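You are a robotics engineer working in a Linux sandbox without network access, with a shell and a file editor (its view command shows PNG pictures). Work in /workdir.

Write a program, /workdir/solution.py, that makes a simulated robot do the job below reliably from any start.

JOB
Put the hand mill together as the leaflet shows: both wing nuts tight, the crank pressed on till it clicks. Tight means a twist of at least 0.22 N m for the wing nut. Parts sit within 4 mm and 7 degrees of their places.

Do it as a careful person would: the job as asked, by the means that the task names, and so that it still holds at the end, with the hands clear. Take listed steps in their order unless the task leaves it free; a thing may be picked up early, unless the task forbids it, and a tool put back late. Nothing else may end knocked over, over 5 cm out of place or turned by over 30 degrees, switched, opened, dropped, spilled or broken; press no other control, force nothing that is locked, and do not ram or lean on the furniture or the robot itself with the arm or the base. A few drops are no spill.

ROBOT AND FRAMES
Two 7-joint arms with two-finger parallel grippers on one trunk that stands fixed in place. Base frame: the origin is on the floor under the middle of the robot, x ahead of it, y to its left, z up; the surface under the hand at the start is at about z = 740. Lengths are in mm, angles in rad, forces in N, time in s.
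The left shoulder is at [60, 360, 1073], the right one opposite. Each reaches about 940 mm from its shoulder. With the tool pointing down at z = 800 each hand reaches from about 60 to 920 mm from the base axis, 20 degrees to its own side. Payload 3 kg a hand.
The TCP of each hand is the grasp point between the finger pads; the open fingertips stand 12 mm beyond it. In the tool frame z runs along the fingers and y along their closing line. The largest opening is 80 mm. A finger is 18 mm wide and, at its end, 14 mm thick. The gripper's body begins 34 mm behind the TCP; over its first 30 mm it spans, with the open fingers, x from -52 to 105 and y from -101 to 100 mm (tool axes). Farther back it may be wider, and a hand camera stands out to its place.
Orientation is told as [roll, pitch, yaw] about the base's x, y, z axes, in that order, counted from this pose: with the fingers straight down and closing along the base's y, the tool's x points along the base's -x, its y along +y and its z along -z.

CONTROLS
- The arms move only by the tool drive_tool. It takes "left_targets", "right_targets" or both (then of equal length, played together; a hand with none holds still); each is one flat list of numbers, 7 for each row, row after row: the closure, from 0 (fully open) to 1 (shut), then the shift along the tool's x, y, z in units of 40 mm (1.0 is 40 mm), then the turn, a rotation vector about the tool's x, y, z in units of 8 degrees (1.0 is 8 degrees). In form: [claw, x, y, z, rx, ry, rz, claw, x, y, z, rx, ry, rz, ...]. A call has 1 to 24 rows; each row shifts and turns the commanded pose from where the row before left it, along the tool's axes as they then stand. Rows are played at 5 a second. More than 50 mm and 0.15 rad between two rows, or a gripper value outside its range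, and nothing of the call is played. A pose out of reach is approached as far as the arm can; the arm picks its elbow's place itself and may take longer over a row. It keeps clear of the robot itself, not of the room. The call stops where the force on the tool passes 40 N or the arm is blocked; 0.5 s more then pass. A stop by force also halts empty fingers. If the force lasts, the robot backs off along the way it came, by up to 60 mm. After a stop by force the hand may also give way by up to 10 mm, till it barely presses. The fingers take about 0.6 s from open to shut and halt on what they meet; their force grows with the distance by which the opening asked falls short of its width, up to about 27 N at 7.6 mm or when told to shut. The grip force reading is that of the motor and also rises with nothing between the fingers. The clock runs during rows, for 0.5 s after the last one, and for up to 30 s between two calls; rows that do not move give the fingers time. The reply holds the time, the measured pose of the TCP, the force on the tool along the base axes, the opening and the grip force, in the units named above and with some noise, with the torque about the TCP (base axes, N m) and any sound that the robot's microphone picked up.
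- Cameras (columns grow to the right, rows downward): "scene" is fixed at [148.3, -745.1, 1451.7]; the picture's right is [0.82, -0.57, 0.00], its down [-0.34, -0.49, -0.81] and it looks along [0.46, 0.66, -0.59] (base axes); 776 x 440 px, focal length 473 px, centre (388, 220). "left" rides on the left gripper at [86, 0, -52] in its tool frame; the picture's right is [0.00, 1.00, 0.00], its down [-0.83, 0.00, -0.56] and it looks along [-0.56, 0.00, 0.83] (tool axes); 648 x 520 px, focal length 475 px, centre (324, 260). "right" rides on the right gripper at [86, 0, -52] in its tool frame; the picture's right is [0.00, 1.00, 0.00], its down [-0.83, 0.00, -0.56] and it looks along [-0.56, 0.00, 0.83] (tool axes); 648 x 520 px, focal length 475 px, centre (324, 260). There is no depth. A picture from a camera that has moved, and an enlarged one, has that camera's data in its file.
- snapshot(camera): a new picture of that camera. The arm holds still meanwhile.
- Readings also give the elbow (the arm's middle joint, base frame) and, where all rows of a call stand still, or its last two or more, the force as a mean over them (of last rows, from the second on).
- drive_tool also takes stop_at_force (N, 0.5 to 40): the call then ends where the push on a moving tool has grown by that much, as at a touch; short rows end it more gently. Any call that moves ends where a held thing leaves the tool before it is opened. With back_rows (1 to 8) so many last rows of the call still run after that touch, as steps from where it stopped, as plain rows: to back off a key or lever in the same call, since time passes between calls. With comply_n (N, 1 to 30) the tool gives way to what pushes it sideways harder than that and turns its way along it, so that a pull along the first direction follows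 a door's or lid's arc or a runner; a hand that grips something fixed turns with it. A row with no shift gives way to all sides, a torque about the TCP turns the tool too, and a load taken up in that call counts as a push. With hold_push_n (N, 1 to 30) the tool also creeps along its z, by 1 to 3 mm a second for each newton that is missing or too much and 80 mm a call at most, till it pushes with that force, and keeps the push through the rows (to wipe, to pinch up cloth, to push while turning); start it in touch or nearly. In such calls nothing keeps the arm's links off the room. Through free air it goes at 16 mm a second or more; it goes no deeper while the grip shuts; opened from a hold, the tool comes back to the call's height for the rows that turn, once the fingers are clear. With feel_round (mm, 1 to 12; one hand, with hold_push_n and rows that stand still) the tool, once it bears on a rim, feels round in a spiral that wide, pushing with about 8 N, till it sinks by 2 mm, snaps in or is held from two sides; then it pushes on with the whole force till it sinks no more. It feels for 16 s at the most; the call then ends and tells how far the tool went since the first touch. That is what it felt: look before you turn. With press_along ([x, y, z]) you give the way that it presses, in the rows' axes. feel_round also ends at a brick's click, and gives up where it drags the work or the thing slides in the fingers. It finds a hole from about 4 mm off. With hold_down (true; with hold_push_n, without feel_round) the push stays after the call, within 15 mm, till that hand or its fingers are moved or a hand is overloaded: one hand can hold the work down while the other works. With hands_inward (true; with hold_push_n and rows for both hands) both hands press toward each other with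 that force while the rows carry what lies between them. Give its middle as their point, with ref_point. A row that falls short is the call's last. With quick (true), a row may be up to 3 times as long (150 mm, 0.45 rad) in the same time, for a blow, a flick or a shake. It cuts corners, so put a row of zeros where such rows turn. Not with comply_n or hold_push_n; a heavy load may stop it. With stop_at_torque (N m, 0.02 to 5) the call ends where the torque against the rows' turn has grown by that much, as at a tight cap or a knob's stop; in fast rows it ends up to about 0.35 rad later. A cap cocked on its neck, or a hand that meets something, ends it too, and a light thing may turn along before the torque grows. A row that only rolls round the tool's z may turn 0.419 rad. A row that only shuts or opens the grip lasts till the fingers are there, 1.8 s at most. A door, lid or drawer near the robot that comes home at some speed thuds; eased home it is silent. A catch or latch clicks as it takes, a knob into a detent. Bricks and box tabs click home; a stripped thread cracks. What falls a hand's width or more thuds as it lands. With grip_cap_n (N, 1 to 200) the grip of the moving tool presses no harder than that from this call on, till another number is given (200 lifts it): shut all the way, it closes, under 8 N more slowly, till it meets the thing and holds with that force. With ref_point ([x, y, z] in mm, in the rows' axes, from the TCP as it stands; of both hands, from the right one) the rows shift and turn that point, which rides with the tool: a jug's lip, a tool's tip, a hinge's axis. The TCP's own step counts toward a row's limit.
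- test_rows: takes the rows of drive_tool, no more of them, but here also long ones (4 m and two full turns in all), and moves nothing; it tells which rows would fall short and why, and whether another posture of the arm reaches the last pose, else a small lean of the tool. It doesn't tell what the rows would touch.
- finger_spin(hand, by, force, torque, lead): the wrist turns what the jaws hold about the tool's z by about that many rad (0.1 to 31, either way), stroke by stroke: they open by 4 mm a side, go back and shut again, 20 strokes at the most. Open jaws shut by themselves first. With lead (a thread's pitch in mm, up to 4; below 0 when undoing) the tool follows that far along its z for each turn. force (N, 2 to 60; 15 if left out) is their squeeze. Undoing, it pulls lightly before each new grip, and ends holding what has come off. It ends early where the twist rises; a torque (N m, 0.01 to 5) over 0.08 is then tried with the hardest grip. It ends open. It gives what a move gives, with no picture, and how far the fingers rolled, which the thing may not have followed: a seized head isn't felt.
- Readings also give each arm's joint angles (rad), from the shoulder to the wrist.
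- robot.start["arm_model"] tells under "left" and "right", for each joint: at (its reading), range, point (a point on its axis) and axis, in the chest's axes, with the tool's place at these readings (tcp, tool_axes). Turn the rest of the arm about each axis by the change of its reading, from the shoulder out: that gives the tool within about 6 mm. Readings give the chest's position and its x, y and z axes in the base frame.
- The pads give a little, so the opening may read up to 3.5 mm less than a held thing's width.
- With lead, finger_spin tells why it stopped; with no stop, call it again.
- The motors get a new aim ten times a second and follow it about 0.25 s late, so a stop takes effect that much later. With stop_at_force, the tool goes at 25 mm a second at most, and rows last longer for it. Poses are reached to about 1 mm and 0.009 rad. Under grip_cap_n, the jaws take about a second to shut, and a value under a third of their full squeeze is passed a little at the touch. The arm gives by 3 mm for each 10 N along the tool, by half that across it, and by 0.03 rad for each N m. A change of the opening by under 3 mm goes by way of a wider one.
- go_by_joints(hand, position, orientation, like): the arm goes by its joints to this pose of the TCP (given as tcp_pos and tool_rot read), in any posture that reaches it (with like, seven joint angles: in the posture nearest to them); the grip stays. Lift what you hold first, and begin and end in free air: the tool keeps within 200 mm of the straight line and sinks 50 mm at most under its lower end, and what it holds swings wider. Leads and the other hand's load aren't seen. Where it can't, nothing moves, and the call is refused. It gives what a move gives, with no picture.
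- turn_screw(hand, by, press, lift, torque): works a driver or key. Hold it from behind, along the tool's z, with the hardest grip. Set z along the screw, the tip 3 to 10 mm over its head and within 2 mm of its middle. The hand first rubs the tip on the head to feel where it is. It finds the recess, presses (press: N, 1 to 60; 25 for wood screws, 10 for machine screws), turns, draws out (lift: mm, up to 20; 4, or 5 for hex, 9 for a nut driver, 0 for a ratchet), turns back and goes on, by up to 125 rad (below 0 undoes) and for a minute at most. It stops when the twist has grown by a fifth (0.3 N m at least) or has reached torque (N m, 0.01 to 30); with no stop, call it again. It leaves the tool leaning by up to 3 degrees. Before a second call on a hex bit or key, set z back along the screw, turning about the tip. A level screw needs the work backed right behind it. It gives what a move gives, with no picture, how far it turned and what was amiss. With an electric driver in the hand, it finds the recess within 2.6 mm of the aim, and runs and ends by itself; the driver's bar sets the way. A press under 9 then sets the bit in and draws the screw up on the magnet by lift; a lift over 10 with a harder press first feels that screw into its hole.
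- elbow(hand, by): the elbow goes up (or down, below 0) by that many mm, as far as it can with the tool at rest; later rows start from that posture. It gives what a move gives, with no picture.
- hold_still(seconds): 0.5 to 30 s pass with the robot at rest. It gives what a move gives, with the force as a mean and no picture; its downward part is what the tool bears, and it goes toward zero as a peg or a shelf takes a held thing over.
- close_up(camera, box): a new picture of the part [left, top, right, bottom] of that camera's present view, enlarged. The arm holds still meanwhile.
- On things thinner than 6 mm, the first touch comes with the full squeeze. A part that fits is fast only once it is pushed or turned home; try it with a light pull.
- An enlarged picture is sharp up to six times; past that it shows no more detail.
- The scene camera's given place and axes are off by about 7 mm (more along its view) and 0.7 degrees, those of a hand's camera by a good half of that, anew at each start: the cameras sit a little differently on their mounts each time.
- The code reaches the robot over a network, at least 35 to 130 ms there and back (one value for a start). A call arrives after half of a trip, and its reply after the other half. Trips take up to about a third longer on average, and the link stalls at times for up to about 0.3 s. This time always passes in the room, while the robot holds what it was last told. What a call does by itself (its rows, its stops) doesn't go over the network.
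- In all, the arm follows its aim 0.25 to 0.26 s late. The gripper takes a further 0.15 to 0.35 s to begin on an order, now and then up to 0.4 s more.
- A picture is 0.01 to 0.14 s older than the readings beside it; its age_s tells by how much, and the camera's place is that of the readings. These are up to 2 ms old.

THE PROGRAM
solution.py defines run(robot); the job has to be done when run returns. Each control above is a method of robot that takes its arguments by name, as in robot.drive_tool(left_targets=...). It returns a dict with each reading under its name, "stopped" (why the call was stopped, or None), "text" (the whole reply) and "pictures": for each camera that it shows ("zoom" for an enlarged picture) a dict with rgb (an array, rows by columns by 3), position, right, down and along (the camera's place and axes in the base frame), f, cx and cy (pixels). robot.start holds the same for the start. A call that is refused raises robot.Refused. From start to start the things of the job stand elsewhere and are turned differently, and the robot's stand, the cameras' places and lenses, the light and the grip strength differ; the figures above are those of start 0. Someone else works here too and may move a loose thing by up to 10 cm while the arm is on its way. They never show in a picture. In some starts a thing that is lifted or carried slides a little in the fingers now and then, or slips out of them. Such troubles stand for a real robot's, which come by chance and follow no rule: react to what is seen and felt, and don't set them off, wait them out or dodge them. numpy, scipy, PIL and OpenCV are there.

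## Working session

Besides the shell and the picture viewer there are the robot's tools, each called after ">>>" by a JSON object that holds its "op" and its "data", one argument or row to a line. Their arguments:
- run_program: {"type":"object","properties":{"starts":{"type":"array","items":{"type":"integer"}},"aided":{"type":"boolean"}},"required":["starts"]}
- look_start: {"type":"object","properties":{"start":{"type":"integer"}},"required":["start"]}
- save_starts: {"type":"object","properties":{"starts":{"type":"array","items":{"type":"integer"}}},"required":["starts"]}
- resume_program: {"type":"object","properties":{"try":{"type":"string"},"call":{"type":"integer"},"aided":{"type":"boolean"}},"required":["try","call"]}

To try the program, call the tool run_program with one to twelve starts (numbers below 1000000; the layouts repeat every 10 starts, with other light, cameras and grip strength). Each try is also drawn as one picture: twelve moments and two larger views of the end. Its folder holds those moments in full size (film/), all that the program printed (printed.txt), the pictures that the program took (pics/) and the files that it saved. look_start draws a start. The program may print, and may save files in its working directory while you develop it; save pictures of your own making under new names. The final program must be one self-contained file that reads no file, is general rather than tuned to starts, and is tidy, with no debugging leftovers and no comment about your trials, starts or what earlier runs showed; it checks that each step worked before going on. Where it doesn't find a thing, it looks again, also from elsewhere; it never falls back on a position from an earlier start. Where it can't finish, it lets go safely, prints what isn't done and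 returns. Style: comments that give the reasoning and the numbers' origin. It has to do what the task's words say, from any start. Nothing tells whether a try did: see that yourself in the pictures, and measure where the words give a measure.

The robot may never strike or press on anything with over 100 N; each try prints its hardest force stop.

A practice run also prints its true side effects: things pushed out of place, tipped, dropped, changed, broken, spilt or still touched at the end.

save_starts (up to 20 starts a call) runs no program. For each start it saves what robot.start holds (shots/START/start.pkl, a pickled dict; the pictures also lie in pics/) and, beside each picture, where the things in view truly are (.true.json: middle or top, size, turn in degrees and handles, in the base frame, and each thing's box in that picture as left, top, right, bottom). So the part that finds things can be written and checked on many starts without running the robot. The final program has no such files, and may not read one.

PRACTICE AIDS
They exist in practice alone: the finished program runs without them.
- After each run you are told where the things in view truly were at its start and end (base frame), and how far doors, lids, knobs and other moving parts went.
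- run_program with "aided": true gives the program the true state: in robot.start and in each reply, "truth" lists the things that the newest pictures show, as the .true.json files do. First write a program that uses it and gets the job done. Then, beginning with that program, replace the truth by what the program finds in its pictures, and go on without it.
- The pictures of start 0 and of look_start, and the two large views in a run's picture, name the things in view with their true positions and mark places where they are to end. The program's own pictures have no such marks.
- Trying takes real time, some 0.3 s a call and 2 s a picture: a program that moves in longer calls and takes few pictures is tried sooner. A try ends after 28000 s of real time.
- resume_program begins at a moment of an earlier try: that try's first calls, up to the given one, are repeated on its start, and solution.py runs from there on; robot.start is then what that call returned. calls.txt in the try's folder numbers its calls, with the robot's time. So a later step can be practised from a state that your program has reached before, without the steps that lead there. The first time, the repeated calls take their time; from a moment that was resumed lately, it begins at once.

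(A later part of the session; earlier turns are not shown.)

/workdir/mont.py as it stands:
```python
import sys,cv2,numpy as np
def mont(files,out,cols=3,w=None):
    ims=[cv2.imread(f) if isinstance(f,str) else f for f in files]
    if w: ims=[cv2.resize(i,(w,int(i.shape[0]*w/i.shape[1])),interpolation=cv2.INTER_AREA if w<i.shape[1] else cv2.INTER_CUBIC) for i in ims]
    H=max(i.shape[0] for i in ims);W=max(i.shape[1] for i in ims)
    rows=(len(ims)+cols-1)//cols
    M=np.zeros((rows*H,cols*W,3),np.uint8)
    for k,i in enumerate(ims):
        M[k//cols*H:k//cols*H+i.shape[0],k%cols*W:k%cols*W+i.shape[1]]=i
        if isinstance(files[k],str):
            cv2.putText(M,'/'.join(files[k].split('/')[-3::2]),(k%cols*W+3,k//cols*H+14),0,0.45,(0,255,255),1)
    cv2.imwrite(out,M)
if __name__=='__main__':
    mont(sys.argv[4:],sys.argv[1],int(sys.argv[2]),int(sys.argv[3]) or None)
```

```bash
cd /workdir && cat src/60_bench.py
```

```text
# ----------------------------------------------------------------------------
# The bench: what is known of the things on it, and how they are found, picked up and put down.
# ----------------------------------------------------------------------------
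HOVER = 70  # from this far back the grip's place is in the middle of the hand camera's picture
SEEN = 0.55  # share of its edges that must be met; a thing that is there has 0.65 to 0.9
# How far a fit may move a thing on the table: along x, y, z and about them.
IN_PLACE, LEVEL, ASKEW = [2, 2, 0.7, 0.02, 0.02, 0.3], [20, 20, 0.7, 0.02, 0.02, 0.3], [20, 20, 5, 0.2, 0.2, 0.3]


def tilts(thing):
    """Poses of a thing as it would lean with one side or another raised."""
    middle = thing.middle
    poses = [pose(middle, turn(0.3 * way)) @ shifted(thing.pose, -middle) for way in (X, Y, -X, -Y)]
    return [shifted(T, Z * (thing.bottom - thing.at(T).bottom)) for T in poses]


class Bench:
    def __init__(self, robot):
        self.robot = robot
        readings = dict(robot.start)
        self.arms = {side: Arm(robot, side, readings) for side in ("left", "right")}
        self.table = TABLE_GUESS
        # The mill is screwed down with its studs to the left; the leaflet leans back, facing the robot.
        self.mill = Thing("mill", mill_shape(), resting(AXIS_HEIGHT, turn(-Z * 0.4), 0.8))
        self.leaflet = Thing("leaflet", leaflet_shape(), resting(0, turn(-Z * 0.6), 1.2))
        self.block = Thing("block", Shape("wood").box((-35, -35, 0), (35, 35, 20)), resting(0, period=np.pi / 2))
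        self.rack = Thing("rack", Shape("wood").box((-53, -18, -47), (56, 84, -25)))  # in the eared plate's frame
        self.parts = [Auger(), EaredPlate(), HubbedPlate(), Bridge(), WingNut(-1), WingNut(1), Crank(), Hopper()]

    def other(self, arm):
        return self.arms["right" if arm.side == "left" else "left"]

    def known(self, *but):
        things = self.mill, self.leaflet, self.block, self.rack, *self.parts
        return [thing for thing in things if thing.pose is not None and thing not in but]

    def hand(self, arm, fingers_only=False):
        return Thing("hand", hand_shape(arm.opening, fingers_only)).at(arm.tool)

    def room(self, arm, *but):
        return Room([*self.known(arm.held, *but), self.hand(self.other(arm))], self.table)

    def home(self, part, offset=0.0, roll=0.0):
        """A part's place on the mill, or a place that far out along its axis."""
        return rolled(self.mill.pose @ part.home @ pose(Y * offset), roll)

    # -- Moving ---------------------------------------------------------------
    def try_travel(self, arm, goal, then=()):
        """Goes to the goal if a clear way to it, and the poses after it, are in reach."""
        room = self.room(arm)
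        if room.gap_of_arm(arm, goal) > 2:
            for poses in itertools.islice(room.routes(arm, goal), 3):
                if arm.reaches([*poses, *then] or [goal]):
                    if not arm.follow(poses):
                        raise Setback(f"the {arm.side} arm was stopped on its way")
                    return True
        return False

    def travel(self, arm, goal):
        if not self.try_travel(arm, goal):
            self.park(self.other(arm))
            self.park(arm)
            if not self.try_travel(arm, goal):
                raise Setback(f"the {arm.side} arm has no clear way")

    def park(self, arm):
        """High over its own side of the table, in the middle of its reach."""
        return self.try_travel(arm, pose((560, 520 * arm.sign, self.table + 340), FINGERS_DOWN))

    # -- Looking --------------------------------------------------------------
    def view(self, arm, picture):
        return View(picture, arm.camera, [self.hand(arm, fingers_only=True), self.hand(self.other(arm))])

    def look(self, arm, point=None, radius=None):
        """A new view, enlarged round a point if one is given."""
        if point is None:
            return self.view(arm, self.robot.snapshot(camera=arm.side)["pictures"][arm.side])
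        reply = self.robot.close_up(camera=arm.side, box=arm.camera.box_round(arm.tool, point, radius))
        return self.view(arm, reply["pictures"]["zoom"])

    def looks(self, arm, viewpoints):
        """The views from those of the viewpoints that the arm can get to."""
        for tool in viewpoints:
            if self.try_travel(arm, tool):
                yield self.look(arm)

    def overviews(self, arm, near=None):
        """Viewpoints from four sides of a place, and then over the whole table, nearest first."""
        if near is not None:
            for heading, dip in ((0, 1.15), (-1.5, 0.85), (1.2, 0.85), (-2.8, 1.0)):
                yield viewpoint(vec(*near[:2], self.table), heading * arm.sign, dip, 400)
        spots = [vec(x, y * arm.sign, self.table) for x in (640, 860) for y in (-150, 100, 350, 570)]
        near = vec(700, 250 * arm.sign, self.table) if near is None else near
        for spot in sorted(spots, key=lambda spot: norm(spot - near)):
            yield viewpoint(spot, 0, 1.1, 480)

    def rate(self, view, thing, T, slack):
        """Fits a thing to one view, beginning at pose T.  Returns a score and the pose: silhouette
        and edges each add about 0.75 on the right thing and under 0.55 on a wrong one."""
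        found = thing.at(T)
        share, = fit([view], [Loose(found, pose(found.middle), slack)], (4, 2.5, 1.5, 1, 0.6), self.known(thing))
        return share + self.silhouettes(view, thing).match(found.pose, 0)[0], found.pose

    def silhouettes(self, view, thing):
        return Silhouettes(view, thing, self.known(thing, self.rack), self.table)

    def sight(self, view, thing, search=True):
        """Looks for a thing in a view, first where it was, and notes its pose if it is there."""
        best = (0, None) if thing.pose is None else self.rate(view, thing, thing.pose, IN_PLACE)
        if search and best[0] < 1.3:
            guesses = self.silhouettes(view, thing).search(thing.rests, self.table)[:4]
            best = max([best, *(self.rate(view, thing, T, LEVEL) for T in guesses)], key=first)
        if best[0] > 1.15:
            thing.pose = best[1]
        return best[0] > 1.15

    def hints(self, view, part):
        """The likeliest poses in a view of a part that may have fallen and lie anyhow."""
        guesses = self.silhouettes(view, part).search((*part.rests, *part.falls), self.table)
        guesses += [tilted for T in guesses[:2] for tilted in tilts(part.at(T))]
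        fits = sorted((self.rate(view, part, T, ASKEW) for T in guesses), key=first, reverse=True)
        return [T for score, T in fits[:3] if score > 0.9]

    def examine(self, arm, view, part):
        """Follows up a hint from two more sides, since one view tells little of how a part leans."""
        views, guesses = [view], self.hints(view, part)
        if not guesses:
            return False
        middle = part.at(guesses[0]).middle
        sides = (viewpoint(middle, heading * arm.sign, 0.85, 300) for heading in (-1.4, 0.2, -2.6, 1.2, -0.6))
        for view in itertools.islice(self.looks(arm, sides), 2):
            views.append(view)
            guesses += self.hints(view, part)
        return self.best_fit(part, guesses, pose(middle), [10] * 3 + [0.2] * 3, views) > SEEN

    def find(self, arm, part):
        strayed = part.last_seen is not None
        for looker in (arm, self.other(arm)):
            if not looker.held:
                looker.jaws(80)
                for view in self.looks(looker, self.overviews(looker, part.last_seen.middle if strayed else None)):
                    if self.examine(looker, view, part) if strayed else self.sight(view, part):
                        return
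                self.park(looker)
        raise Setback(f"the {part.name} is not to be seen")

    def feel_mills_height(self, arm):
        """Touches the rim of the mill's neck with the fingertips; returns how far it is from where it seemed."""
        def tool(height):
            return self.mill.pose @ pose((-20, NECK_Y, NECK_TOP + 12 + height), hand_axes(ORIGIN, arm.easy_yaw))

        arm.jaws(0)
        self.travel(arm, tool(12))
        arm.settle(tool(8), near=1)
        touched = not arm.move(tool(-8), step=2, stop_at_force=3)
        height = arm.tool[2, 3] - tool(0)[2, 3]
        arm.move(tool(30), step=8)
        arm.jaws(80)
        if not touched:
            raise Setback("the mill is not where it seemed")
        return height

    def find_mill(self, views):
        """Finds the mill, and learns from it how the cameras sit: seen from several sides, it can
        only be in one place.  Its height, which views from above tell least well, is felt."""
        more = (self.looks(arm, self.overviews(arm)) for arm in self.arms.values())
        if not any(self.sight(view, self.mill) for view in itertools.chain(views, *more)):
            raise Setback("the mill is not to be seen")
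        views, middle = [], apply(self.mill.pose, (0, -25, 0))

        def refit(height_slack):
            loose = Loose(self.mill, self.mill.pose, [15, 15, height_slack, 0.002, 0.002, 0.1])
            return fit(views, [loose], (6, 4, 2.5, 1.5, 1, 0.6), cameras=[arm.camera for arm in self.arms.values()])[0]

        for arm in (self.arms["right"], self.arms["left"]):
            self.park(self.other(arm))
            sides = (0.4, 0.5, 270), (-0.7, 0.9, 240), (-1.6, 0.55, 300), (-2.0, 0.75, 240), (-2.8, 0.8, 250)
            for view in self.looks(arm, (viewpoint(middle, heading * arm.sign, *rest) for heading, *rest in sides)):
                views.append(view)
                refit(6)
        self.mill.pose = shifted(self.mill.pose, Z * self.feel_mills_height(arm))
        if len(views) < 6 or refit(0.01) < SEEN:
            raise Setback("the mill could not be measured")
        self.table = self.mill.pose[2, 3] - AXIS_HEIGHT

    def survey(self):
        """Finds everything round the mill; the unmistakable things first, as they hide the others."""
        auger, eared, hubbed, bridge, *nuts, crank, hopper = self.parts
        for side, wanted in (("right", [self.leaflet, hopper, crank, self.block]),
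                             ("left", [hubbed, eared, auger, bridge, *nuts])):
            arm = self.arms[side]
            self.park(self.other(arm))
            spots = [apply(self.mill.pose, (x, y * arm.sign, -AXIS_HEIGHT))
                     for x, y in ((130, 260), (40, 150), (60, 400))]
            viewpoints = [viewpoint(spot, 0, 1.0, 490) for spot in spots]
            if side == "right":
                viewpoints.insert(0, viewpoint(apply(self.mill.pose, (330, -100, -60)), 0, 0.8, 560))
            for view in self.looks(arm, viewpoints):
                wanted = [thing for thing in wanted if not self.sight(view, thing)]
                if not wanted:
                    break
            for part in self.parts:
                if part in wanted:
                    self.find(arm, part)
        self.rack.pose = eared.pose

    def best_fit(self, part, guesses, frame, slack, views):
        """Fits a part from each guess and keeps the best; returns the share of its edges that was met.
        The mill is fitted along, held still: that takes out what is left of the cameras' errors."""
        fits = []
        for guess in guesses:
            loose = [Loose(part.at(guess), frame, slack), Loose(self.mill.at(self.mill.pose), self.mill.pose, HELD_STILL)]
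            share, _ = fit(views, loose, (3, 2, 1.3, 0.8, 0.5, 0.4), self.known(part, self.mill))
            fits.append((share, loose[0].thing.pose))
        share, T = max(fits, key=first)
        if share > SEEN:
            part.pose = T
        return share

    def measure(self, arm, views):
        """Measures how the held part sits in the fingers; False if it cannot be made out.
        It can swing between the pads, and slide down or out by more than one fit makes up."""
        part, slack = arm.held, [3, 1, 3, 0.05, 0.15, 0.05]
        before = part.pose
        share = self.best_fit(part, [before], arm.tool, slack, views)
        if share < 0.78 or distance(part.pose, before) > 3:
            slid = [shifted(before, by * way) for by in (6, 12, 18) for way in (-Z, arm.tool[:3, 2])]
            share = self.best_fit(part, [part.pose, *slid], arm.tool, slack, views)
        arm.hold = inverse(arm.tool) @ part.pose
        return share > SEEN

    # -- Picking up and putting down --------------------------------------------
    def holds(self, arm, part, room, to_mount):
        """The clear ways to grip a part where it lies, best first, as (cost, grip, the part's pose for it)."""
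        ways = []
        for grip, twin in itertools.product(part.grips_as_it_lies(), part.twins):
            T = part.pose @ twin
            if (to_mount and grip.roll is None) or (T @ grip.pose)[2, 2] > -0.1:
                continue
            tool = room.off_the_table(T @ grip.pose, grip.opening)
            if distance(tool, T @ grip.pose) > 5:
                continue
            passed = shifted(tool, Z * part.lift), *(backed(tool, by) for by in (0, 25, 50, HOVER))
            gaps = list(itertools.takewhile(lambda gap: gap > 4, (room.gap(there, grip.opening) for there in passed)))
            if len(gaps) == len(passed):
                change = turn_between(T, self.home(part, 0, grip.roll or 0))
                ways.append((grip.cost + arm.strain(tool) + 0.6 * change * to_mount - min(*gaps, 20) / 15, grip, T))
        return sorted(ways, key=first)

    def hover(self, arm, part, to_mount):
        """Brings the open hand over a part and makes sure that it still lies there.  Returns the
        grip, or None if there is no way to grip it."""
        for _ in range(4):
            if part.pose is None:
                self.find(arm, part)
            for _, grip, T in self.holds(arm, part, self.room(arm, part), to_mount)[:20]:
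                if abs(arm.opening - grip.opening) > 2:
                    arm.jaws(grip.opening)
                if self.try_travel(arm, backed(T @ grip.pose, HOVER), then=[T @ grip.pose]):
                    break
            else:
                return None
            part.pose = T
            if not self.sight(self.look(arm), part, search=False):
                part.lost()
            elif distance(part.pose @ grip.pose, T @ grip.pose) < 8 and turn_between(T, part.pose) < 0.25:
                return grip
        raise Setback(f"the {part.name} keeps being elsewhere")

    def pick(self, arm, part, to_mount):
        """Picks a part up; False if there is no way to grip it."""
        self.put_back(arm)
        grip = self.hover(arm, part, to_mount)
        if not grip:
            return False
        tool = self.room(arm).off_the_table(part.pose @ grip.pose, grip.opening)
        arm.move(backed(tool, HOVER - 10), backed(tool, 35), step=12)
        arm.settle(backed(tool, 35), near=0.7)
        if arm.move(tool, step=5, stop_at_force=5):
            arm.settle(tool)
        if distance(arm.tool, tool) < 3:
            arm.jaws(0)
            if abs(arm.opening - grip.width) < 2.5 or (not to_mount and arm.opening > EMPTY):
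                arm.held, arm.grip, arm.hold = part, grip, inverse(arm.tool) @ part.pose
                part.taken_from = part.pose
                if arm.move(shifted(tool, Z * part.lift), step=5, stop_at_force=15):
                    return True
                arm.move(tool, step=5, stop_at_force=10)
        self.let_go(arm, grip.opening)
        raise Setback(f"the fingers did not get hold of the {part.name}")

    def let_go(self, arm, opening):
        arm.held = None
        arm.jaws(min(opening, 80))
        arm.move(backed(arm.tool, 50), step=8)

    def free_places(self, arm, part):
        """Poses for the held part on bare table, best first: with room round them, and turned so
        that the part is easily picked up for mounting."""
        room, own, grip = self.room(arm), self.arms[part.side], arm.grip
        lying = part.at(rolled(part.taken_from @ grip.pose, grip.tip) @ inverse(grip.pose))
        centred = shifted(lying.pose, -vec(*lying.middle[:2], lying.bottom))
        spots = [apply(self.mill.pose, (x, y * own.sign - 60, -AXIS_HEIGHT))
                 for x, y in itertools.product(range(-40, 161, 40), range(230, 500, 40))]
        spots.sort(key=lambda spot: norm(spot - lying.middle) - 10 * room.gap_of(part, pose(spot) @ centred))
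        places = []
        for (rank, spot), yaw in itertools.product(enumerate(spots[:10]), np.arange(-4, 4) * np.pi / 4):
            there = part.at(pose(spot, turn(Z * yaw)) @ centred)
            tool = arm.carrying(there.pose)
            if min(room.gap_of(part, there.pose) - 10, room.gap(tool, grip.opening)) > 4 and not self.in_cranks_way(there):
                next_pick = [cost for cost, _, _ in self.holds(own, there, room, True)]
                places.append((rank / 5 + abs(yaw) / 2 + arm.strain(tool) + min(next_pick, default=10), there.pose))
        return [T for _, T in sorted(places, key=first)]

    def put_down(self, arm, places):
        """Sets the held part down at the first of these poses that it can be brought to."""
        part = arm.held
        for T in places[:20]:
            if self.try_travel(arm, shifted(arm.carrying(T), Z * 35), then=[arm.carrying(T)]):
                leeway = 6 if self.measure(arm, [self.look(arm)]) else 25
                if arm.move(shifted(arm.carrying(T), Z * 26), step=5, stop_at_force=4):
                    arm.settle(shifted(arm.carrying(T), Z * 26), near=0.6)
                    arm.move(shifted(arm.carrying(T), -Z * 4), step=3, stop_at_force=3)
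                if part.pose[2, 3] < T[2, 3] + leeway:
                    self.let_go(arm, arm.grip.opening)
                    part.pose = shifted(T, (part.middle - part.at(T).middle) * (1, 1, 0))
                    return
                arm.move(shifted(arm.tool, Z * 25), step=8)
        raise Setback(f"there is no place to put the {part.name} down")

    def put_back(self, arm):
        if arm.held:
            part = arm.held
            self.put_down(arm, [part.taken_from] * (part.last_seen is None) + self.free_places(arm, part))

    def set_aside(self, part):
        """Moves a part to a free place; if a neighbour keeps the hand from it, that one is moved."""
        own = self.arms[part.side]
        for arm in (own, self.other(own)):
            self.park(self.other(arm))
            if self.pick(arm, part, to_mount=False):
                return self.put_down(arm, self.free_places(arm, part))
            for neighbour in self.known(part):
                if (neighbour in self.parts[3:] and not neighbour.on_mill and distance(neighbour.pose, part.pose) < 250
                        and self.holds(arm, part, self.room(arm, part, neighbour), False)
                        and self.pick(arm, neighbour, to_mount=False)):
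                    self.put_down(arm, self.free_places(arm, neighbour))
                    raise Setback(f"the {neighbour.name} lay too close to the {part.name}")
        raise Setback(f"the {part.name} lies where it cannot be gripped")
```

```bash
cd /workdir && cat src/70_job.py; cat dbg.py; cat slips.py; cat off.py
```

```text
# ----------------------------------------------------------------------------
# The job.
# ----------------------------------------------------------------------------
TRIES = 7
TIGHT = 0.32  # N m; 0.22 is asked for, and the rest is margin for the reading's noise
# Where to try next, across the axis, if a part is stopped at its entry; its holes have 0.5 mm of play.
FEELS = [(0, 0), (0, 0), (0.8, 0), (-0.8, 0), (0, 0.8), (0, -0.8), (1.2, 1.2), (-1.2, -1.2), (1.2, -1.2), (-1.2, 1.2)]


class Job(Bench):
    def watch(self, part):
        """Brings the other hand's camera to where it sees the part go on."""
        observer = self.other(self.arms[part.side])
        target, heading, dip, reach = part.watch
        goal = viewpoint(apply(self.mill.pose, target), heading, dip, reach)
        if distance(observer.tool, goal) > 5:
            self.put_back(observer)
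            observer.jaws(80)
            self.travel(observer, goal)

    def both_views(self, arm, part):
        """From the side of each hand; one view alone tells little about the depth along it."""
        return [self.look(arm), self.look(self.other(arm), part.middle, part.shape.size / 2 + 35)]

    def offset(self, part):
        """How far out along its axis a part is from its home, and how far off that axis (mm, rad)."""
        T = inverse(self.home(part)) @ part.pose
        return T[1, 3], norm(T[[0, 2], 3]), angle_between(T[:3, 1], Y)

    def inspect(self, arm, part):
        """Measures a part that has been let go on the mill."""
        self.watch(part)
        guesses = [self.home(part, self.offset(part)[0]) @ seat for seat in part.seats]
        if self.best_fit(part, guesses, guesses[0], [1, 4, 1, 0.03, 0.2, 0.03], self.both_views(arm, part)) < SEEN:
            part.lost()
            raise Setback(f"the {part.name} is not on the mill")

    def slide_on(self, arm, part):
        """Brings the held part along its axis onto the mill, to where it can be let go."""
        def tool(offset, aside=(0, 0)):
            return arm.carrying(self.home(part, offset, arm.grip.roll) @ pose((aside[0], 0, aside[1])))

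        self.travel(arm, tool(part.entry + 16))
        self.watch(part)
        for aside in FEELS:
            for standoff in (10, 5, 5):
                if not self.measure(arm, self.both_views(arm, part)):
                    raise Setback(f"the {part.name} cannot be made out in the fingers")
                offset, off_axis, tilt = self.offset(part)
                if part.entry + 1 < offset < part.entry + 11 and off_axis < 1 and tilt < 0.02:
                    break
                arm.move(tool(part.entry + standoff), step=5, stop_at_force=part.force)
                arm.settle(tool(part.entry + standoff))
            arm.settle(tool(part.entry + 2.5, aside), near=0.25)
            arm.heard = ""
            arm.move(tool(part.release, aside), step=4, stop_at_force=part.force)
            if self.offset(part)[0] < part.release + part.leeway:
                return
            arm.move(tool(part.entry + 6), step=4)
        raise Setback(f"the {part.name} does not go on")

    def push_home(self, arm, part):
        """Pushes a part on with the fingertips.  The hand leans by 30 degrees, so that their
        edge leads, 14 mm ahead of the TCP and 6 mm under it."""
        back, height, opening = part.push
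        upright = self.home(part)

        def tool(offset):
            return upright @ pose((0, offset + back + 13.8, height + 6), axes_from(leaning(np.pi / 6), Y))

        arm.jaws(opening)
        for force in (10, 15, 20):
            start = tool(self.offset(part)[0] + 10)
            self.travel(arm, start)
            arm.settle(start, near=0.7)
            arm.move(tool(-5), step=4, stop_at_force=force)
            offset = (arm.tool - tool(0))[:3, 3] @ upright[:3, 1]
            part.pose = self.home(part, max(offset, 0))
            arm.move(tool(offset + 15), step=8)
            if offset < 2:
                break
        arm.move(backed(arm.tool, 40), step=12)

    def turn_nut(self, arm, nut, angle, **options):
        """Turns the hand about the stud; an angle above 0 is clockwise."""
        seat = self.home(nut)
        riding = inverse(seat) @ arm.tool
        angles = np.linspace(0, angle, int(np.ceil(abs(angle) / 0.135)) + 1)[1:]
        return arm.follow([rolled(seat, -a) @ riding for a in angles], **options)

    def nut_roll(self, nut, way):
        """How far a direction is turned clockwise about the stud from straight up."""
        x, _, z = self.home(nut)[:3, :3].T @ way
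        return 1.2 + wrap(np.arctan2(-x, z) - 1.2)

    def grip_nut(self, arm, nut, offset, roll):
        """Turns the open hand, well off the bridge, till the wings are between the fingers, and grips the hub."""
        def tool(roll, back):
            return backed(self.home(nut, offset, -roll) @ nut.grips[0].pose, back)

        now = self.nut_roll(nut, arm.tool[:3, 0])
        arm.move(tool(now, 14), step=8)
        arm.follow([tool(angle, 14) for angle in np.linspace(now, roll, int(abs(roll - now) / 0.13) + 2)[1:]])
        nut.pose = self.home(nut, offset, -roll)
        arm.move(tool(roll, 2), step=5, stop_at_force=6)
        arm.settle(tool(roll, 2), near=0.5)
        arm.jaws(0)
        if abs(arm.opening - nut.grips[0].width) > 3:
            self.let_go(arm, nut.span)
            raise Setback("the wing nut is not between the fingers")

    def tighten(self, arm, nut):
        """Half a turn at a time: then the wings are between the fingers again for the next grip."""
        axis, grip = self.home(nut)[:3, 1], nut.grips[0]

        def roll():
            return self.nut_roll(nut, arm.tool[:3, 0])

        if not (arm.held and arm.grip is grip):
            self.let_go(arm, nut.span)
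            self.travel(arm, backed(self.home(nut) @ grip.pose, 55))
            self.inspect(arm, nut)
            self.grip_nut(arm, nut, self.offset(nut)[0], self.nut_roll(nut, nut.pose[:3, 2]) % np.pi)
        offset = min(self.offset(nut)[0], nut.thread)
        arm.held = None  # the stud holds it from here on
        for _ in range(22):
            seated = not self.turn_nut(arm, nut, max(np.pi - max(roll() - 0.3, 0), 0.1),
                                       hold_push_n=4, stop_at_torque=0.12)
            offset = 0 if seated and offset < 2 else max(offset - 0.5, 0)
            while seated and roll() < 3.7:
                self.turn_nut(arm, nut, 0.08)
                if arm.reading("torque") @ axis > TIGHT - 0.05 and arm.twist(axis) > TIGHT:
                    return self.let_go(arm, nut.span)
            arm.jaws(nut.span)
            # On a seated nut the hub slips till the wings lie against the fingers' edges, 0.5 rad behind.
            self.grip_nut(arm, nut, offset, roll() - np.pi - 0.3 * seated)
        self.let_go(arm, nut.span)
        raise Setback("the wing nut does not get tight")

    def crank_arcs(self, crank, grip, room):
        """The tool's clear ways round from the crank's level position till it hangs.  The handle
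        turns between the pads; only at the end the hand leans along, away from where the handle is headed."""
        level = self.home(crank, 0, grip.roll)
        down = np.pi / 2 * np.sign(level[2, 2])
        for whole, short in itertools.product((down, -3 * down), (0, 0.4)):
            angles = np.linspace(0, whole - short * np.sign(whole), int(abs(whole) / 0.08))
            poses = []
            for angle in angles[1:]:
                lean = np.sign(whole) * max(0.45 - abs(angles[-1] - angle) / 2, 0)
                handle = apply(rolled(level, angle), (95, 0, 0)) - apply(rolled(level, lean), (95, 0, 0))
                poses.append((shifted(rolled(level, lean) @ grip.pose, handle), rolled(level, angle)))
            if all(min(room.gap(tool, grip.opening), room.gap_of(crank, T)) > 8 for tool, T in poses):
                yield [tool for tool, _ in poses]

    def in_cranks_way(self, thing):
        crank = self.parts[6]
        if crank.done or thing.name == "crank":
            return False
        return not any(self.crank_arcs(crank, crank.grips[1], Room([thing], self.table)))

    def caught(self, arm, crank):
        """Tries the crank's catch with a light pull.  That also draws back the auger, which has
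        given way by its end play."""
        way = self.home(crank)[:3, 1]
        for _ in range(12):
            arm.move(shifted(arm.tool, way * 1.5))
            if arm.force() @ way < -3:
                arm.move(shifted(arm.tool, -way * 1))
                return True
        return False

    def finish_crank(self, arm, crank):
        if not (re.search("snap|click", arm.heard) and self.caught(arm, crank)):
            arm.move(arm.carrying(self.home(crank, crank.entry + 10, arm.grip.roll)), step=4)
            crank.on_mill = False
            raise Setback("the crank did not click")
        # Let go as it is, it would swing; so it is led down in a light grip.
        room = Room(self.known(self.mill, *(part for part in self.parts if part.on_mill)), self.table)
        start = inverse(self.home(crank, 0, arm.grip.roll) @ arm.grip.pose) @ arm.tool
        arm.held = None
        for poses in self.crank_arcs(crank, arm.grip, room):
            poses = [tool @ start for tool in poses]
            if arm.reaches(poses):
                arm.jaws(0, grip_cap_n=5)
                arm.follow(poses)
                break
        arm.jaws(arm.grip.width + crank.slack, grip_cap_n=200)
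        self.let_go(arm, arm.grip.width + crank.slack)
        crank.pose = self.home(crank, 0, np.pi / 2)

    def look_on_mill(self, arm, part):
        """A part that slipped when it was lined up with its place may have stayed on the mill."""
        offset, off_axis, _ = self.offset(part.last_seen)
        if off_axis < 25 and offset < part.entry + 80 * isinstance(part, Hopper):
            part.pose = self.home(part, min(offset, part.entry - 4))
            self.let_go(arm, arm.grip.opening)
            with contextlib.suppress(Setback):
                self.inspect(arm, part)
                part.on_mill = not isinstance(part, Hopper) or self.is_home(part)

    def is_home(self, part):
        offset, off_axis, tilt = self.offset(part)
        return np.hypot(offset, off_axis) < 3.5 and tilt < 0.1

    def mount(self, part):
        arm = self.arms[part.side]
        if part.pose is None:
            self.look_on_mill(arm, part)
        if not part.on_mill:
            if not (arm.held is part and arm.grip.roll is not None) and not self.pick(arm, part, to_mount=True):
                self.set_aside(part)
                raise Setback(f"the {part.name} had to be moved first")
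            self.slide_on(arm, part)
            part.on_mill = True
        if isinstance(part, WingNut):
            self.tighten(arm, part)
        elif isinstance(part, Crank) and arm.held:
            self.finish_crank(arm, part)
        elif arm.held:
            self.let_go(arm, arm.grip.width + part.slack)
        if part.push:
            self.push_home(arm, part)
        self.inspect(arm, part)
        if not self.is_home(part):
            part.on_mill = not isinstance(part, Hopper)  # the others can be pushed on; this one is lifted off again
            raise Setback(f"the {part.name} is not home")
        part.done = True

    def in_the_way(self, part):
        """Whether a part could not be gripped any more once the parts before it are on the mill."""
        before = self.parts[:self.parts.index(part)]
        things = [*self.known(part, *before), *(other.at(self.home(other, 0, np.pi / 2 * isinstance(other, Crank)))
                                                for other in before)]
        return not self.holds(self.arms[part.side], part, Room(things, self.table), True) or self.in_cranks_way(part)

    def make_room(self, part):
        if part.pose is None:
            self.find(self.arms[part.side], part)
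        if self.arms[part.side].held is part or self.in_the_way(part):
            self.set_aside(part)

    def persist(self, step, *what):
        """Tries a step again and again; after two tries with the same grip, from a new one."""
        for tries in range(TRIES):
            try:
                if tries and tries % 2 == 0:
                    for arm in self.arms.values():
                        if not (arm.held and arm.held.on_mill):
                            self.put_back(arm)
                            self.park(arm)
                return step(*what)
            except Setback as setback:
                if tries == TRIES - 1:
                    raise
                print(f"Trying again: {setback}.")

    def assemble(self):
        first_views = [self.view(self.arms[side], self.robot.start["pictures"][side]) for side in ("right", "left")]
        self.persist(self.find_mill, first_views)
        self.persist(self.survey)
        for part in self.parts[3:]:
            self.persist(self.make_room, part)
        *inner, near_nut, far_nut, crank, hopper = self.parts
        # The second nut draws the bridge on, so the first is tried again after it.
        for part in (*inner, near_nut, far_nut, near_nut, crank, hopper):
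            self.persist(self.mount, part)

    def clear_hands(self):
        """Puts down or lets go of what is still held, and takes the hands away."""
        for arm in self.arms.values():
            with contextlib.suppress(Setback, self.robot.Refused):
                if arm.held and arm.held.on_mill:
                    self.let_go(arm, arm.grip.width + arm.held.slack)
                self.put_back(arm)
            with contextlib.suppress(Setback, self.robot.Refused):
                self.park(arm)


def run(robot):
    job = Job(robot)
    try:
        job.assemble()
    except (Setback, robot.Refused) as setback:
        print(f"Stopped: {setback}.")
    job.clear_hands()
    missing = [part.name for part in job.parts if not part.done]
    print("Not done: " + ", ".join(missing) if missing else "Done: the mill is put together.")


# ======================= development harness (not part of the final program) =======================
import time as _time, traceback as _tb, pickle as _pickle
np.set_printoptions(precision=1, suppress=True, linewidth=200)
_log = open('log.txt', 'w'); _print = print
def print(*a): _print(*a, file=_log, flush=True)
_S = dict(n=0, truth=[], job=None, t0=_time.time(), calls=0)
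def _t(): return '[%4.0f #%d]' % (_S['job'].arms['left'].readings['time_s'], _S['calls'])
def _draw(view, things, tag):
    im = np.clip(np.exp(view.log) - 10, 0, 255).astype(np.uint8)[:, :, ::-1].copy()
    for t in things:
        for u, v in view.edge_points(t, [o for o in _S['job'].known() if o is not t and o.name != t.name or (o.name == 'wing nut' and o is not t)])[1]:
            cv2.circle(im, (int(u * 16), int(v * 16)), 10, (0, 255, 0), -1, cv2.LINE_AA, 4)
    _S['n'] += 1
    cv2.imwrite('d%03d_%s.jpg' % (_S['n'], tag.replace(' ', '')), im)
    return _S['n']
def _truth(thing):
    c = [t for t in _S['truth'] if thing.name.split()[0] in t['name']] if thing.name != 'mill' and thing.pose is not None else []
    if not c: return ''
    t = min(c, key=lambda t: norm(vec(*t['centre']) - thing.middle))
    return ' err%s tilt%s' % (thing.middle - t['centre'], t['tilt'])
class _Robot:
    def __init__(self, robot): self.r = robot; self.start = robot.start; self.Refused = robot.Refused
    def __getattr__(self, name):
        def call(**k):
            _S['calls'] += 1
            if _S['calls'] > 2000 or _time.time() - _S['t0'] > 4200: raise RuntimeError('dev cap')
            r = getattr(self.r, name)(**k)
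            if r.get('truth'): _S['truth'] = r['truth']
            if name == 'test_rows' and 'every row' not in r['text'] and _S.get('lastreach') != _t()[:5]: _S['lastreach'] = _t()[:5]; print('      reach:', re.sub(r'row [\d, ]+\(', '(', r['text'])[:110].replace('\n', ' '))
            if name == 'drive_tool':
                side = 'left' if 'left_targets' in k else 'right'
                h = re.findall('heard: .*', r['text'])
                h += re.findall('.*leant.*', r['text'])
                if h or (r['stopped'] and not re.search('as much as was asked|by the amount asked', r['stopped'])):
                    print('    ', _t(), 'STOP', str(r['stopped'])[:250], h, np.array(r[side + '_force']), np.array(r[side + '_tcp_pos']), r[side + '_opening'])
            return r
        return call
def _wrap(cls, name, after=None, before=None):
    f = getattr(cls, name)
    def g(self, *a, **k):
        if before: before(self, *a, **k)
        r = f(self, *a, **k)
        if after: after(self, r, *a, **k)
        return r
    setattr(cls, name, g)
_fit = fit
def fit(views, loose, *a, **k):
    _S['share'] = _fit(views, loose, *a, **k); return _S['share']
_init = Job.__init__
def _i(self, robot): _S['job'] = self; _init(self, robot)
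Job.__init__ = _i
def _sight(self, r, view, thing, **k):
    if r and not _S.get('quiet'): print(_t(), 'saw', thing.name, thing.middle, 's%.2f' % _S.pop('sc', 0), _truth(thing), _draw(view, [thing], thing.name))
    elif not r and not _S.get('quiet'): print(_t(), 'no', thing.name, 's%.2f' % _S.pop('sc', 0), _draw(view, [], 'no' + thing.name))
_wrap(Bench, 'sight', _sight)
_wrap(Bench, 'rate', lambda self, r, *a: _S.update(sc=max(_S.get('sc', 0), r[0])))
def _ex(self, r, arm, view, p):
    print(_t(), 'examine', p.name, r, 's%.2f' % _S.pop('sc', 0), _S['bf'], *([p.middle, 'tilt %.0f' % np.degrees(angle_between(p.pose[:3, 1], Z)), _truth(p)] if r else []), [_draw(v, [p] if r else [], 'ex' + p.name) for v in (_S['views'] if _S['bf'] else [view])]); _S['bf'] = ''
_wrap(Bench, 'examine', _ex)
def _sv(self, r):
    _S['quiet'] = 0
    print(_t(), 'survey', '; '.join('%s %s' % (t.name, t.middle.round().astype(int)) for t in self.known(self.mill)))
_wrap(Bench, 'survey', _sv, lambda self: _S.update(quiet=1))
_wrap(Bench, 'find_mill', lambda self, r, v: print(_t(), 'mill', self.mill.pose[:3, 3], turn_vector(self.mill.pose[:3, :3]) * 1e3, 'e%.2f' % _S['share'][0], [np.r_[a.camera.mount[:3, 3], turn_vector(a.camera.mount[:3, :3]) * 1e3] for a in self.arms.values()]))
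def _ms(self, r, arm, views):
    p = arm.held; e = arm.grip.pose @ arm.hold; T = inverse(self.home(p, 0, arm.grip.roll or 0)) @ p.pose
    print(_t(), ' held', p.name, _S['bf'], 'slide', e[:3, 3], turn_vector(e[:3, :3]) * 1e3, 'rel', T[:3, 3], turn_vector(T[:3, :3]) * 1e3, _truth(p), [_draw(v, [p, self.mill], 'held' + p.name) for v in views]); _S['bf'] = ''
_wrap(Bench, 'measure', _ms)
_S['bf'] = ''
_wrap(Bench, 'best_fit', lambda self, r, part, g, fr, sl, views: _S.update(bf=_S['bf'] + 'e%.2f ' % r, views=views))
_wrap(Bench, 'feel_mills_height', lambda self, r, arm: print(_t(), 'felt %.1f -> %.1f' % (r, self.mill.pose[2, 3] + r)))
_insp = Job.inspect
def _inspect(self, arm, p):
    try: _insp(self, arm, p)
    finally:
        print(_t(), ' inspect', p.name, _S['bf'], *([np.array(self.offset(p)) * (1, 1, 1e3), _truth(p)] if p.pose is not None else []), [_draw(v, [p] if p.pose is not None else [], 'insp' + p.name) for v in _S['views']]); _S['bf'] = ''
Job.inspect = _inspect
_wrap(Arm, 'force', lambda self, r: print(_t(), '   force', r, self.tool[:3, 3], self.opening))
_wrap(Part, 'lost', before=lambda self: print(_t(), 'LOST', self.name, self.middle, [(t['centre'], t['tilt'], t['yaw']) for t in _S['truth'] if self.name.split()[0] in t['name']]))
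_wrap(Bench, 'pick', lambda self, r, arm, part, to_mount: print(_t(), 'pick', part.name, r, arm.opening, (part.grips + [arm.grip]).index(arm.grip) if r else ''))
_wrap(Bench, 'put_down', lambda self, r, *a: print(_t(), 'put down'))
_mv = Arm.move
def _move(self, *g, **k):
    r = _mv(self, *g, **k)
    if 'stop_at_force' in k and (not r or _S.get('v')):
        print(_t(), '   touch', self.side, 'left', (g[-1][:3, 3] - self.tool[:3, 3]), 'F', self.reading('force'), 'w', self.opening)
    return r
Arm.move = _move
_wrap(Job, 'slide_on', lambda self, r, arm, p: print(_t(), 'on', p.name, np.array(self.offset(p)) * (1, 1, 1e3)))
_wrap(Job, 'push_home', lambda self, r, arm, p: print(_t(), 'pushed', p.name, np.array(self.offset(p))))
_wrap(Arm, 'twist', lambda self, r, axis: print(_t(), '   twist %.2f' % r, self.opening))
def _tn(self, r, arm, nut, angle, **k):
    if k and (not r or _S.get('v')): print(_t(), '   stroke', r, 'roll %.2f' % self.nut_roll(nut, arm.tool[:3, 0]), apply(inverse(self.home(nut)), arm.tool[:3, 3]), arm.reading('force'), 'T%.2f' % arm.reading('torque')[1], arm.opening)
_wrap(Job, 'turn_nut', _tn)
_wrap(Job, 'mount', lambda self, r, p: print(_t(), '== DONE', p.name, 'real %.0f' % (_time.time() - _S['t0'])))
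_run = run
def run(robot):
    try: _run(_Robot(robot))
    except Exception: print(_tb.format_exc())
    _print(''.join(l for l in open('log.txt') if l.startswith(('Trying', 'Stopped', 'Not done', 'Done', 'Traceback', 'RuntimeError')))[-600:])


# dev: the test itself opens the fingers once for some parts, to practise the recoveries
_getattr = _Robot.__getattr__
def _ga(self, name):
    call = _getattr(self, name)
    if name != 'drive_tool': return call
    def drive(**k):
        j = _S['job']
        if 'rng' not in _S:
            _S['rng'] = rng = np.random.default_rng(int(self.start['pictures']['left']['rgb'].sum()))
            _S['when'] = {i: rng.uniform(1, 22) for i in range(8) if rng.random() < ODDS[i]}; _S['since'] = {}
            print('slips', _S['when'])
        key = 'left_targets' if 'left_targets' in k else 'right_targets'; arm = j.arms[key[:-8]]
        if arm.held and not arm.held.on_mill and j.parts.index(arm.held) in _S['when']:
            i = j.parts.index(arm.held); now = arm.readings['time_s']; t = now - _S['since'].setdefault(i, now)
            n = len(k[key]) // 7
            if t + 0.2 * n + 0.5 > _S['when'][i]:
                m = int(np.clip((_S['when'].pop(i) - t) / 0.2, 1, n))
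                r = call(**{**k, key: k[key][:7 * m]})
                c = 1 - min(r[arm.side + '_opening'] + 10, 80) / 80
                call(**{key: [c, 0, 0, 0, 0, 0, 0] * 6})
                r = call(**{key: [1, 0, 0, 0, 0, 0, 0]})
                print(_t(), 'LET SLIP', arm.held.name, r[arm.side + '_tcp_pos'], r[arm.side + '_opening'])
                return r
        return call(**k)
    return drive
_Robot.__getattr__ = _ga
import pickle,json,time,sys,glob
for f in sorted(glob.glob('/workdir/src/*.py')): exec(open(f).read())
from mont import mont
np.set_printoptions(precision=1,suppress=True,linewidth=170)
class Fake:
    Refused=Exception
    def __init__(s,n): s.start=pickle.load(open(f'/workdir/shots/{n}/start.pkl','rb'))
    def test_rows(s,**k): return {'text':'every row is in reach'}
def draw(view,things):
    im=np.clip(np.exp(view.log)-10,0,255).astype(np.uint8)[:,:,::-1].copy()
    for t in things:
        for u,v in view.edge_points(t,[o for o in things if o is not t])[1]: cv2.circle(im,(int(u*16),int(v*16)),10,(0,255,0),-1,cv2.LINE_AA,4)
    return im
MILLS={0:(650,-130),1:(650,-130),2:(650,-30),3:(650,-30),4:(650,-130),5:(650,-80),6:(700,-80),7:(650,-30),8:(650,-80),9:(650,70)}
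def world(s):
    """A job whose things are where the start pictures show them, corrected by the truth."""
    import os
    j=Job(Fake(s)); f=f'/workdir/v/w{s}.pkl'; things=[j.mill,j.leaflet,j.block,j.rack,*j.parts]
    if os.path.exists(f):
        for t,T in zip(things,pickle.load(open(f,'rb'))): t.pose=T
    else:
        tr=[]
        for c in ('scene','left','right'):
            for t in json.load(open(f'/workdir/shots/{s}/pics/000_{c}.true.json'))['things']:
                if not any(u['centre']==t['centre'] for u in tr): tr.append(t)
        j.mill.pose=pose((*MILLS[s%10],880))
        v=j.view(j.arms['right'],j.robot.start['pictures']['right']); j.sight(v,j.leaflet); j.sight(v,j.block)
        for p in j.parts:
            t=[t for t in tr if p.name.split()[0] in t['name']][0]; tr.remove(t); a=np.radians(t['yaw'])
            R={'auger':turn(Z*a),'eared':np.eye(3),'hubbed':np.eye(3),'bridge':turn(Z*(a-np.pi/2)),'wing':turn(Z*(a+np.pi/2))@UPRIGHT,'crank':turn(Z*(a-np.pi))@turn(X*np.pi),'hopper':UPRIGHT}[p.name.split()[0]]
            p.pose=pose(vec(*t['centre'])-R@p.shape.middle,R)
        j.rack.pose=j.parts[1].pose
        pickle.dump([t.pose for t in things],open(f,'wb'))
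    for a in j.arms.values():
        a.readings[a.side+'_tcp_pos']=[560,520*a.sign,1080]; a.readings[a.side+'_tool_rot']=[0,0,0]
    return j
```

```bash
cd /workdir && for f in runs/*/log.txt; do if grep -q "left the tool" $f; then echo "== $f"; grep -B3 -A1 "left the tool" $f | cut -c1-230 | grep -v "LET SLIP" | head -12; fi; done 2>/dev/null | head -150
```

```text
== runs/027_start35/log.txt
[ 923 #669] == DONE wing nut real 1133
[ 928 #673] saw crank [ 606.8 -380.4  752.9] s1.44  err[ 0.8 -0.4  0.9] tilt90 54
[ 937 #680] pick crank True 23.5 1
     [ 937 #682] STOP stopped in row 8 (right hand): the held thing left the tool; the commanded pose is now the measured one [] [-0.4 -0.2  0.2] [ 694.8 -333.8  826.1] 0.0
[ 939 #682] LOST crank [ 644.6 -332.2  821.6] [([626.0, -391.0, 752.0], 90, -151.0)]
== runs/027_start39/log.txt
[ 326 #288] pick wing nut True 14.2 0
[ 334 #295]  held wing nut e0.88  slide [-0.5  2.   0.1] [38.2  5.3  6.2] rel [-0.3 33.1  0.8] [35.4  4.6 12. ]  err[-0.1  0.4 -0.6] tilt90 [35, 36]
[ 339 #303]  held wing nut e0.88  slide [-0.4  1.9 -0.3] [48.   8.3  6.9] rel [ 0.1 24.  -0.8] [8.3 4.9 0.6]  err[-0.6  0.3 -0.5] tilt92 [37, 38]
     [ 341 #306] STOP stopped in row 1 (left hand): the held thing left the tool; the commanded pose is now the measured one [] [0.3 0.1 0.3] [591.1 143.9 879.9] 0.0
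[ 342 #306] LOST wing nut [590.7 142.3 880.1] [([633.0, 93.0, 747.0], 90, 142.0), ([820.0, 315.0, 751.0], 0, -98.0)]
== runs/029_start61/log.txt
[ 106 #82] put down
[ 114 #88] saw crank [ 595.6 -393.8  752.5] s1.51  err[-0.4  0.2  0.5] tilt90 4
[ 126 #98] pick crank True 8.8 3
     [ 126 #100] STOP stopped in row 7 (right hand): the held thing left the tool; the commanded pose is now the measured one [] [ 0.5 -0.8 -0.3] [ 603.  -427.3  785.8] 0.0
[ 128 #100] LOST crank [ 604.2 -458.9  783.6] [([587.0, -411.0, 752.0], 90, 179.0)]
```

```bash
cd /workdir && grep -n -A16 "^class WingNut" src_027/*.py | cut -c1-200; cat t9.py; cat t7.py
```

```text
src_027/27_grips.py:89:class WingNut(Part):
src_027/27_grips.py-90-    # It slides on till the thread begins, 6 mm from its seat; the thread's pitch is 1 mm.
src_027/27_grips.py-91-    entry, release, leeway, let_go, force = 14.5, 3.5, 4.5, 48, 4
src_027/27_grips.py-92-    thread, turns = 6.0, ANY_TURN[:12:2]
src_027/27_grips.py-93-
src_027/27_grips.py-94-    def __init__(self, side):
src_027/27_grips.py-95-        # By the hub, with the wings between the fingers.  The leaning grips get it out from under the mill.
src_027/27_grips.py-96-        grips = [Grip((0, 14, 0), -Y, Z, 30, 14)]
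src_027/27_grips.py-97-        for lean, skew in itertools.product((-0.5, 0, 0.45, 0.8), wrap(ANY_TURN[:12], np.pi)):
src_027/27_grips.py-98-            across = turn(Y * skew) @ Z
src_027/27_grips.py-99-            grips.append(Grip((0, 14, 0), leaning(lean, across, -Y), across, 30 + 18 * abs(np.sin(skew)), 14,
src_027/27_grips.py-100-                              1 + abs(lean) + abs(np.sin(2 * skew)), None))
src_027/27_grips.py-101-        super().__init__("wing nut", nut_shape(), pose((side * STUD_X, 45, 0)), grips, resting(0, UPRIGHT, np.pi))
src_027/27_grips.py-102-        self.watch = vec(side * STUD_X, 60, 0), np.pi / 2, 0.8, 330
src_027/27_grips.py-103-
src_027/27_grips.py-104-
src_027/27_grips.py-105-class Crank(Part):
exec(open('off.py').read())
rng=np.random.default_rng(0)
# part, rest, centre, sigma, yaw, yaw sigma
cases=[(0,0,(0,190),30,0,.5),(1,1,(0,78),8,0,.15),(1,1,(0,78),8,np.pi,.15),(1,2,(20,90),40,0,3),(2,1,(0,130),35,0,3),(2,2,(0,90),35,0,3),(3,0,(0,100),15,0,.3),
 (4,0,(-60,86),45,0,3),(4,1,(-60,86),45,0,3),(5,1,(60,86),45,0,3),(5,4,(60,86),45,0,3),(6,1,(42,-190),15,np.pi,.2),(7,1,(90,-80),90,0,3)]
for k,r,c,sg,yaw,ys in [cases[int(i)] for i in sys.argv[1:]] or cases:
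        res=[]; bad=[]; t0=time.time()
        for n in range(20):
            j=world((0,2,3,5,6,8)[n%6]); p=j.parts[k]; rests=(*p.rests,*p.falls)
            for q in j.parts[:k]: q.pose=j.home(q,0,np.pi/2*isinstance(q,Crank)); q.on_mill=q.done=True
            arm=j.arms[p.side]; room=j.room(arm,p); rest,per=rests[r]
            for _ in range(200):
                xy=(*rng.normal(c,sg),-140)
                T=pose(apply(j.mill.pose,xy),turn(Z*rng.normal(yaw,ys)))@shifted(rest,-apply(rest,p.shape.middle)*(1,1,0))
                if room.gap_of(p,T)>4 and xy[0]>-125: break
            else: continue
            p.pose=T
            ok=lambda a,m,*b:[1 for c,g,T in j.holds(a,p,j.room(a,p,*b),m) if a.strain(T@g.pose)<2]
            res.append(2 if ok(arm,True) else 1 if ok(arm,False) or ok(j.other(arm),False) else 3 if any(ok(arm,False,q) for q in j.parts[k+1:] if distance(q.pose,T)<250) else 0)
            if not res[-1]: bad.append((*np.round(xy[:2]).astype(int).tolist(),))
        print(p.name,r,'direct',res.count(2),'move',res.count(1),'neighbour',res.count(3),'none',res.count(0),bad,'%.0fs'%(time.time()-t0),flush=True)
exec(open('off.py').read())
for s in range(10):
    j=world(s); o=[]
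    for p in j.parts:
        arm=j.arms[p.side]; t0=time.time()
        h=j.holds(arm,p,j.room(arm,p),True); w=j.in_the_way(p) if p in j.parts[3:] else False
        o.append(f"{p.name[:5]}:{len(h)}/g{p.grips.index(h[0][1]) if h else '-'}" + (f"*t{np.degrees(turn_between(h[0][2],p.pose)):.0f}" if h and 'plate' in p.name else ''))
        if w:
            m=j.holds(arm,p,j.room(arm,p),False); o[-1]+=f" WAY({len(m)})"
            if m:
                _,g,T=m[0]; p.pose=p.taken_from=T; arm.held,arm.grip,arm.hold=p,g,inverse(j.room(arm).off_the_table(T@g.pose,g.opening))@T; t0=time.time(); f=j.free_places(arm,p); arm.held=None
                o[-1]+=f" ->{len(f)} {p.at(f[0]).middle[:2].round() if f else ''} {time.time()-t0:.1f}s"
                if f: p.pose=f[0]
    print(s,'; '.join(o))
```

```bash
cd /workdir && ls runs | sed 's/_start.*//' | uniq -c | tr '\n' ' '; echo; ls runs/027_start35; head -5 runs/027_start35/calls.txt | cut -c1-250; grep -l "left the tool" runs/*/*.txt; grep -c "LOST" runs/02[3-7]*/log.txt | grep -v ":0"
```

```text
      1 002       1 003       1 004       1 005       1 006       1 007       1 008       1 009       1 010       1 011       1 012       1 013       1 014       1 015       1 016       1 017       1 018       1 019       1 020       1 022       1 023       1 024       4 025       1 026      10 027      12 028      10 029 
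calls.txt
d001_mill.jpg
d002_auger.jpg
d003_heldauger.jpg
d004_heldauger.jpg
d005_heldauger.jpg
d006_heldauger.jpg
d007_heldauger.jpg
d008_heldauger.jpg
d009_inspauger.jpg
d010_inspauger.jpg
d011_earedplate.jpg
d012_heldearedplate.jpg
d013_heldearedplate.jpg
d014_heldearedplate.jpg
d015_heldearedplate.jpg
d016_inspearedplate.jpg
d017_inspearedplate.jpg
d018_hubbedplate.jpg
d019_heldhubbedplate.jpg
d020_heldhubbedplate.jpg
d021_heldhubbedplate.jpg
d022_heldhubbedplate.jpg
d023_insphubbedplate.jpg
d024_insphubbedplate.jpg
d025_bridge.jpg
d026_heldbridge.jpg
d027_heldbridge.jpg
d028_heldbridge.jpg
d029_heldbridge.jpg
d030_inspbridge.jpg
d031_inspbridge.jpg
d032_wingnut.jpg
d033_heldwingnut.jpg
d034_heldwingnut.jpg
d035_heldwingnut.jpg
d036_heldwingnut.jpg
d037_inspwingnut.jpg
d038_inspwingnut.jpg
d039_inspwingnut.jpg
d040_inspwingnut.jpg
d041_inspwingnut.jpg
d042_inspwingnut.jpg
d043_wingnut.jpg
d044_heldwingnut.jpg
d045_heldwingnut.jpg
d046_heldwingnut.jpg
d047_heldwingnut.jpg
d048_inspwingnut.jpg
d049_inspwingnut.jpg
d050_inspwingnut.jpg
d051_inspwingnut.jpg
d052_inspwingnut.jpg
d053_inspwingnut.jpg
d054_crank.jpg
d055_crank.jpg
d056_crank.jpg
d057_heldcrank.jpg
d058_heldcrank.jpg
d059_heldcrank.jpg
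d060_heldcrank.jpg
d061_inspcrank.jpg
d062_inspcrank.jpg
d063_hopper.jpg
d064_heldhopper.jpg
d065_heldhopper.jpg
d066_heldhopper.jpg
d067_heldhopper.jpg
d068_insphopper.jpg
d069_insphopper.jpg
film
film.png
log.txt
pics
printed.txt
solution.py
1 0.5 s test_rows
2 3.0 s drive_tool
3 3.1 s test_rows
4 5.3 s drive_tool
5 5.3 s snapshot
runs/027_start35/log.txt
runs/027_start39/log.txt
runs/029_start61/log.txt
runs/027_start30/log.txt:1
runs/027_start31/log.txt:1
runs/027_start32/log.txt:1
runs/027_start33/log.txt:2
runs/027_start34/log.txt:1
runs/027_start35/log.txt:1
runs/027_start39/log.txt:3
```

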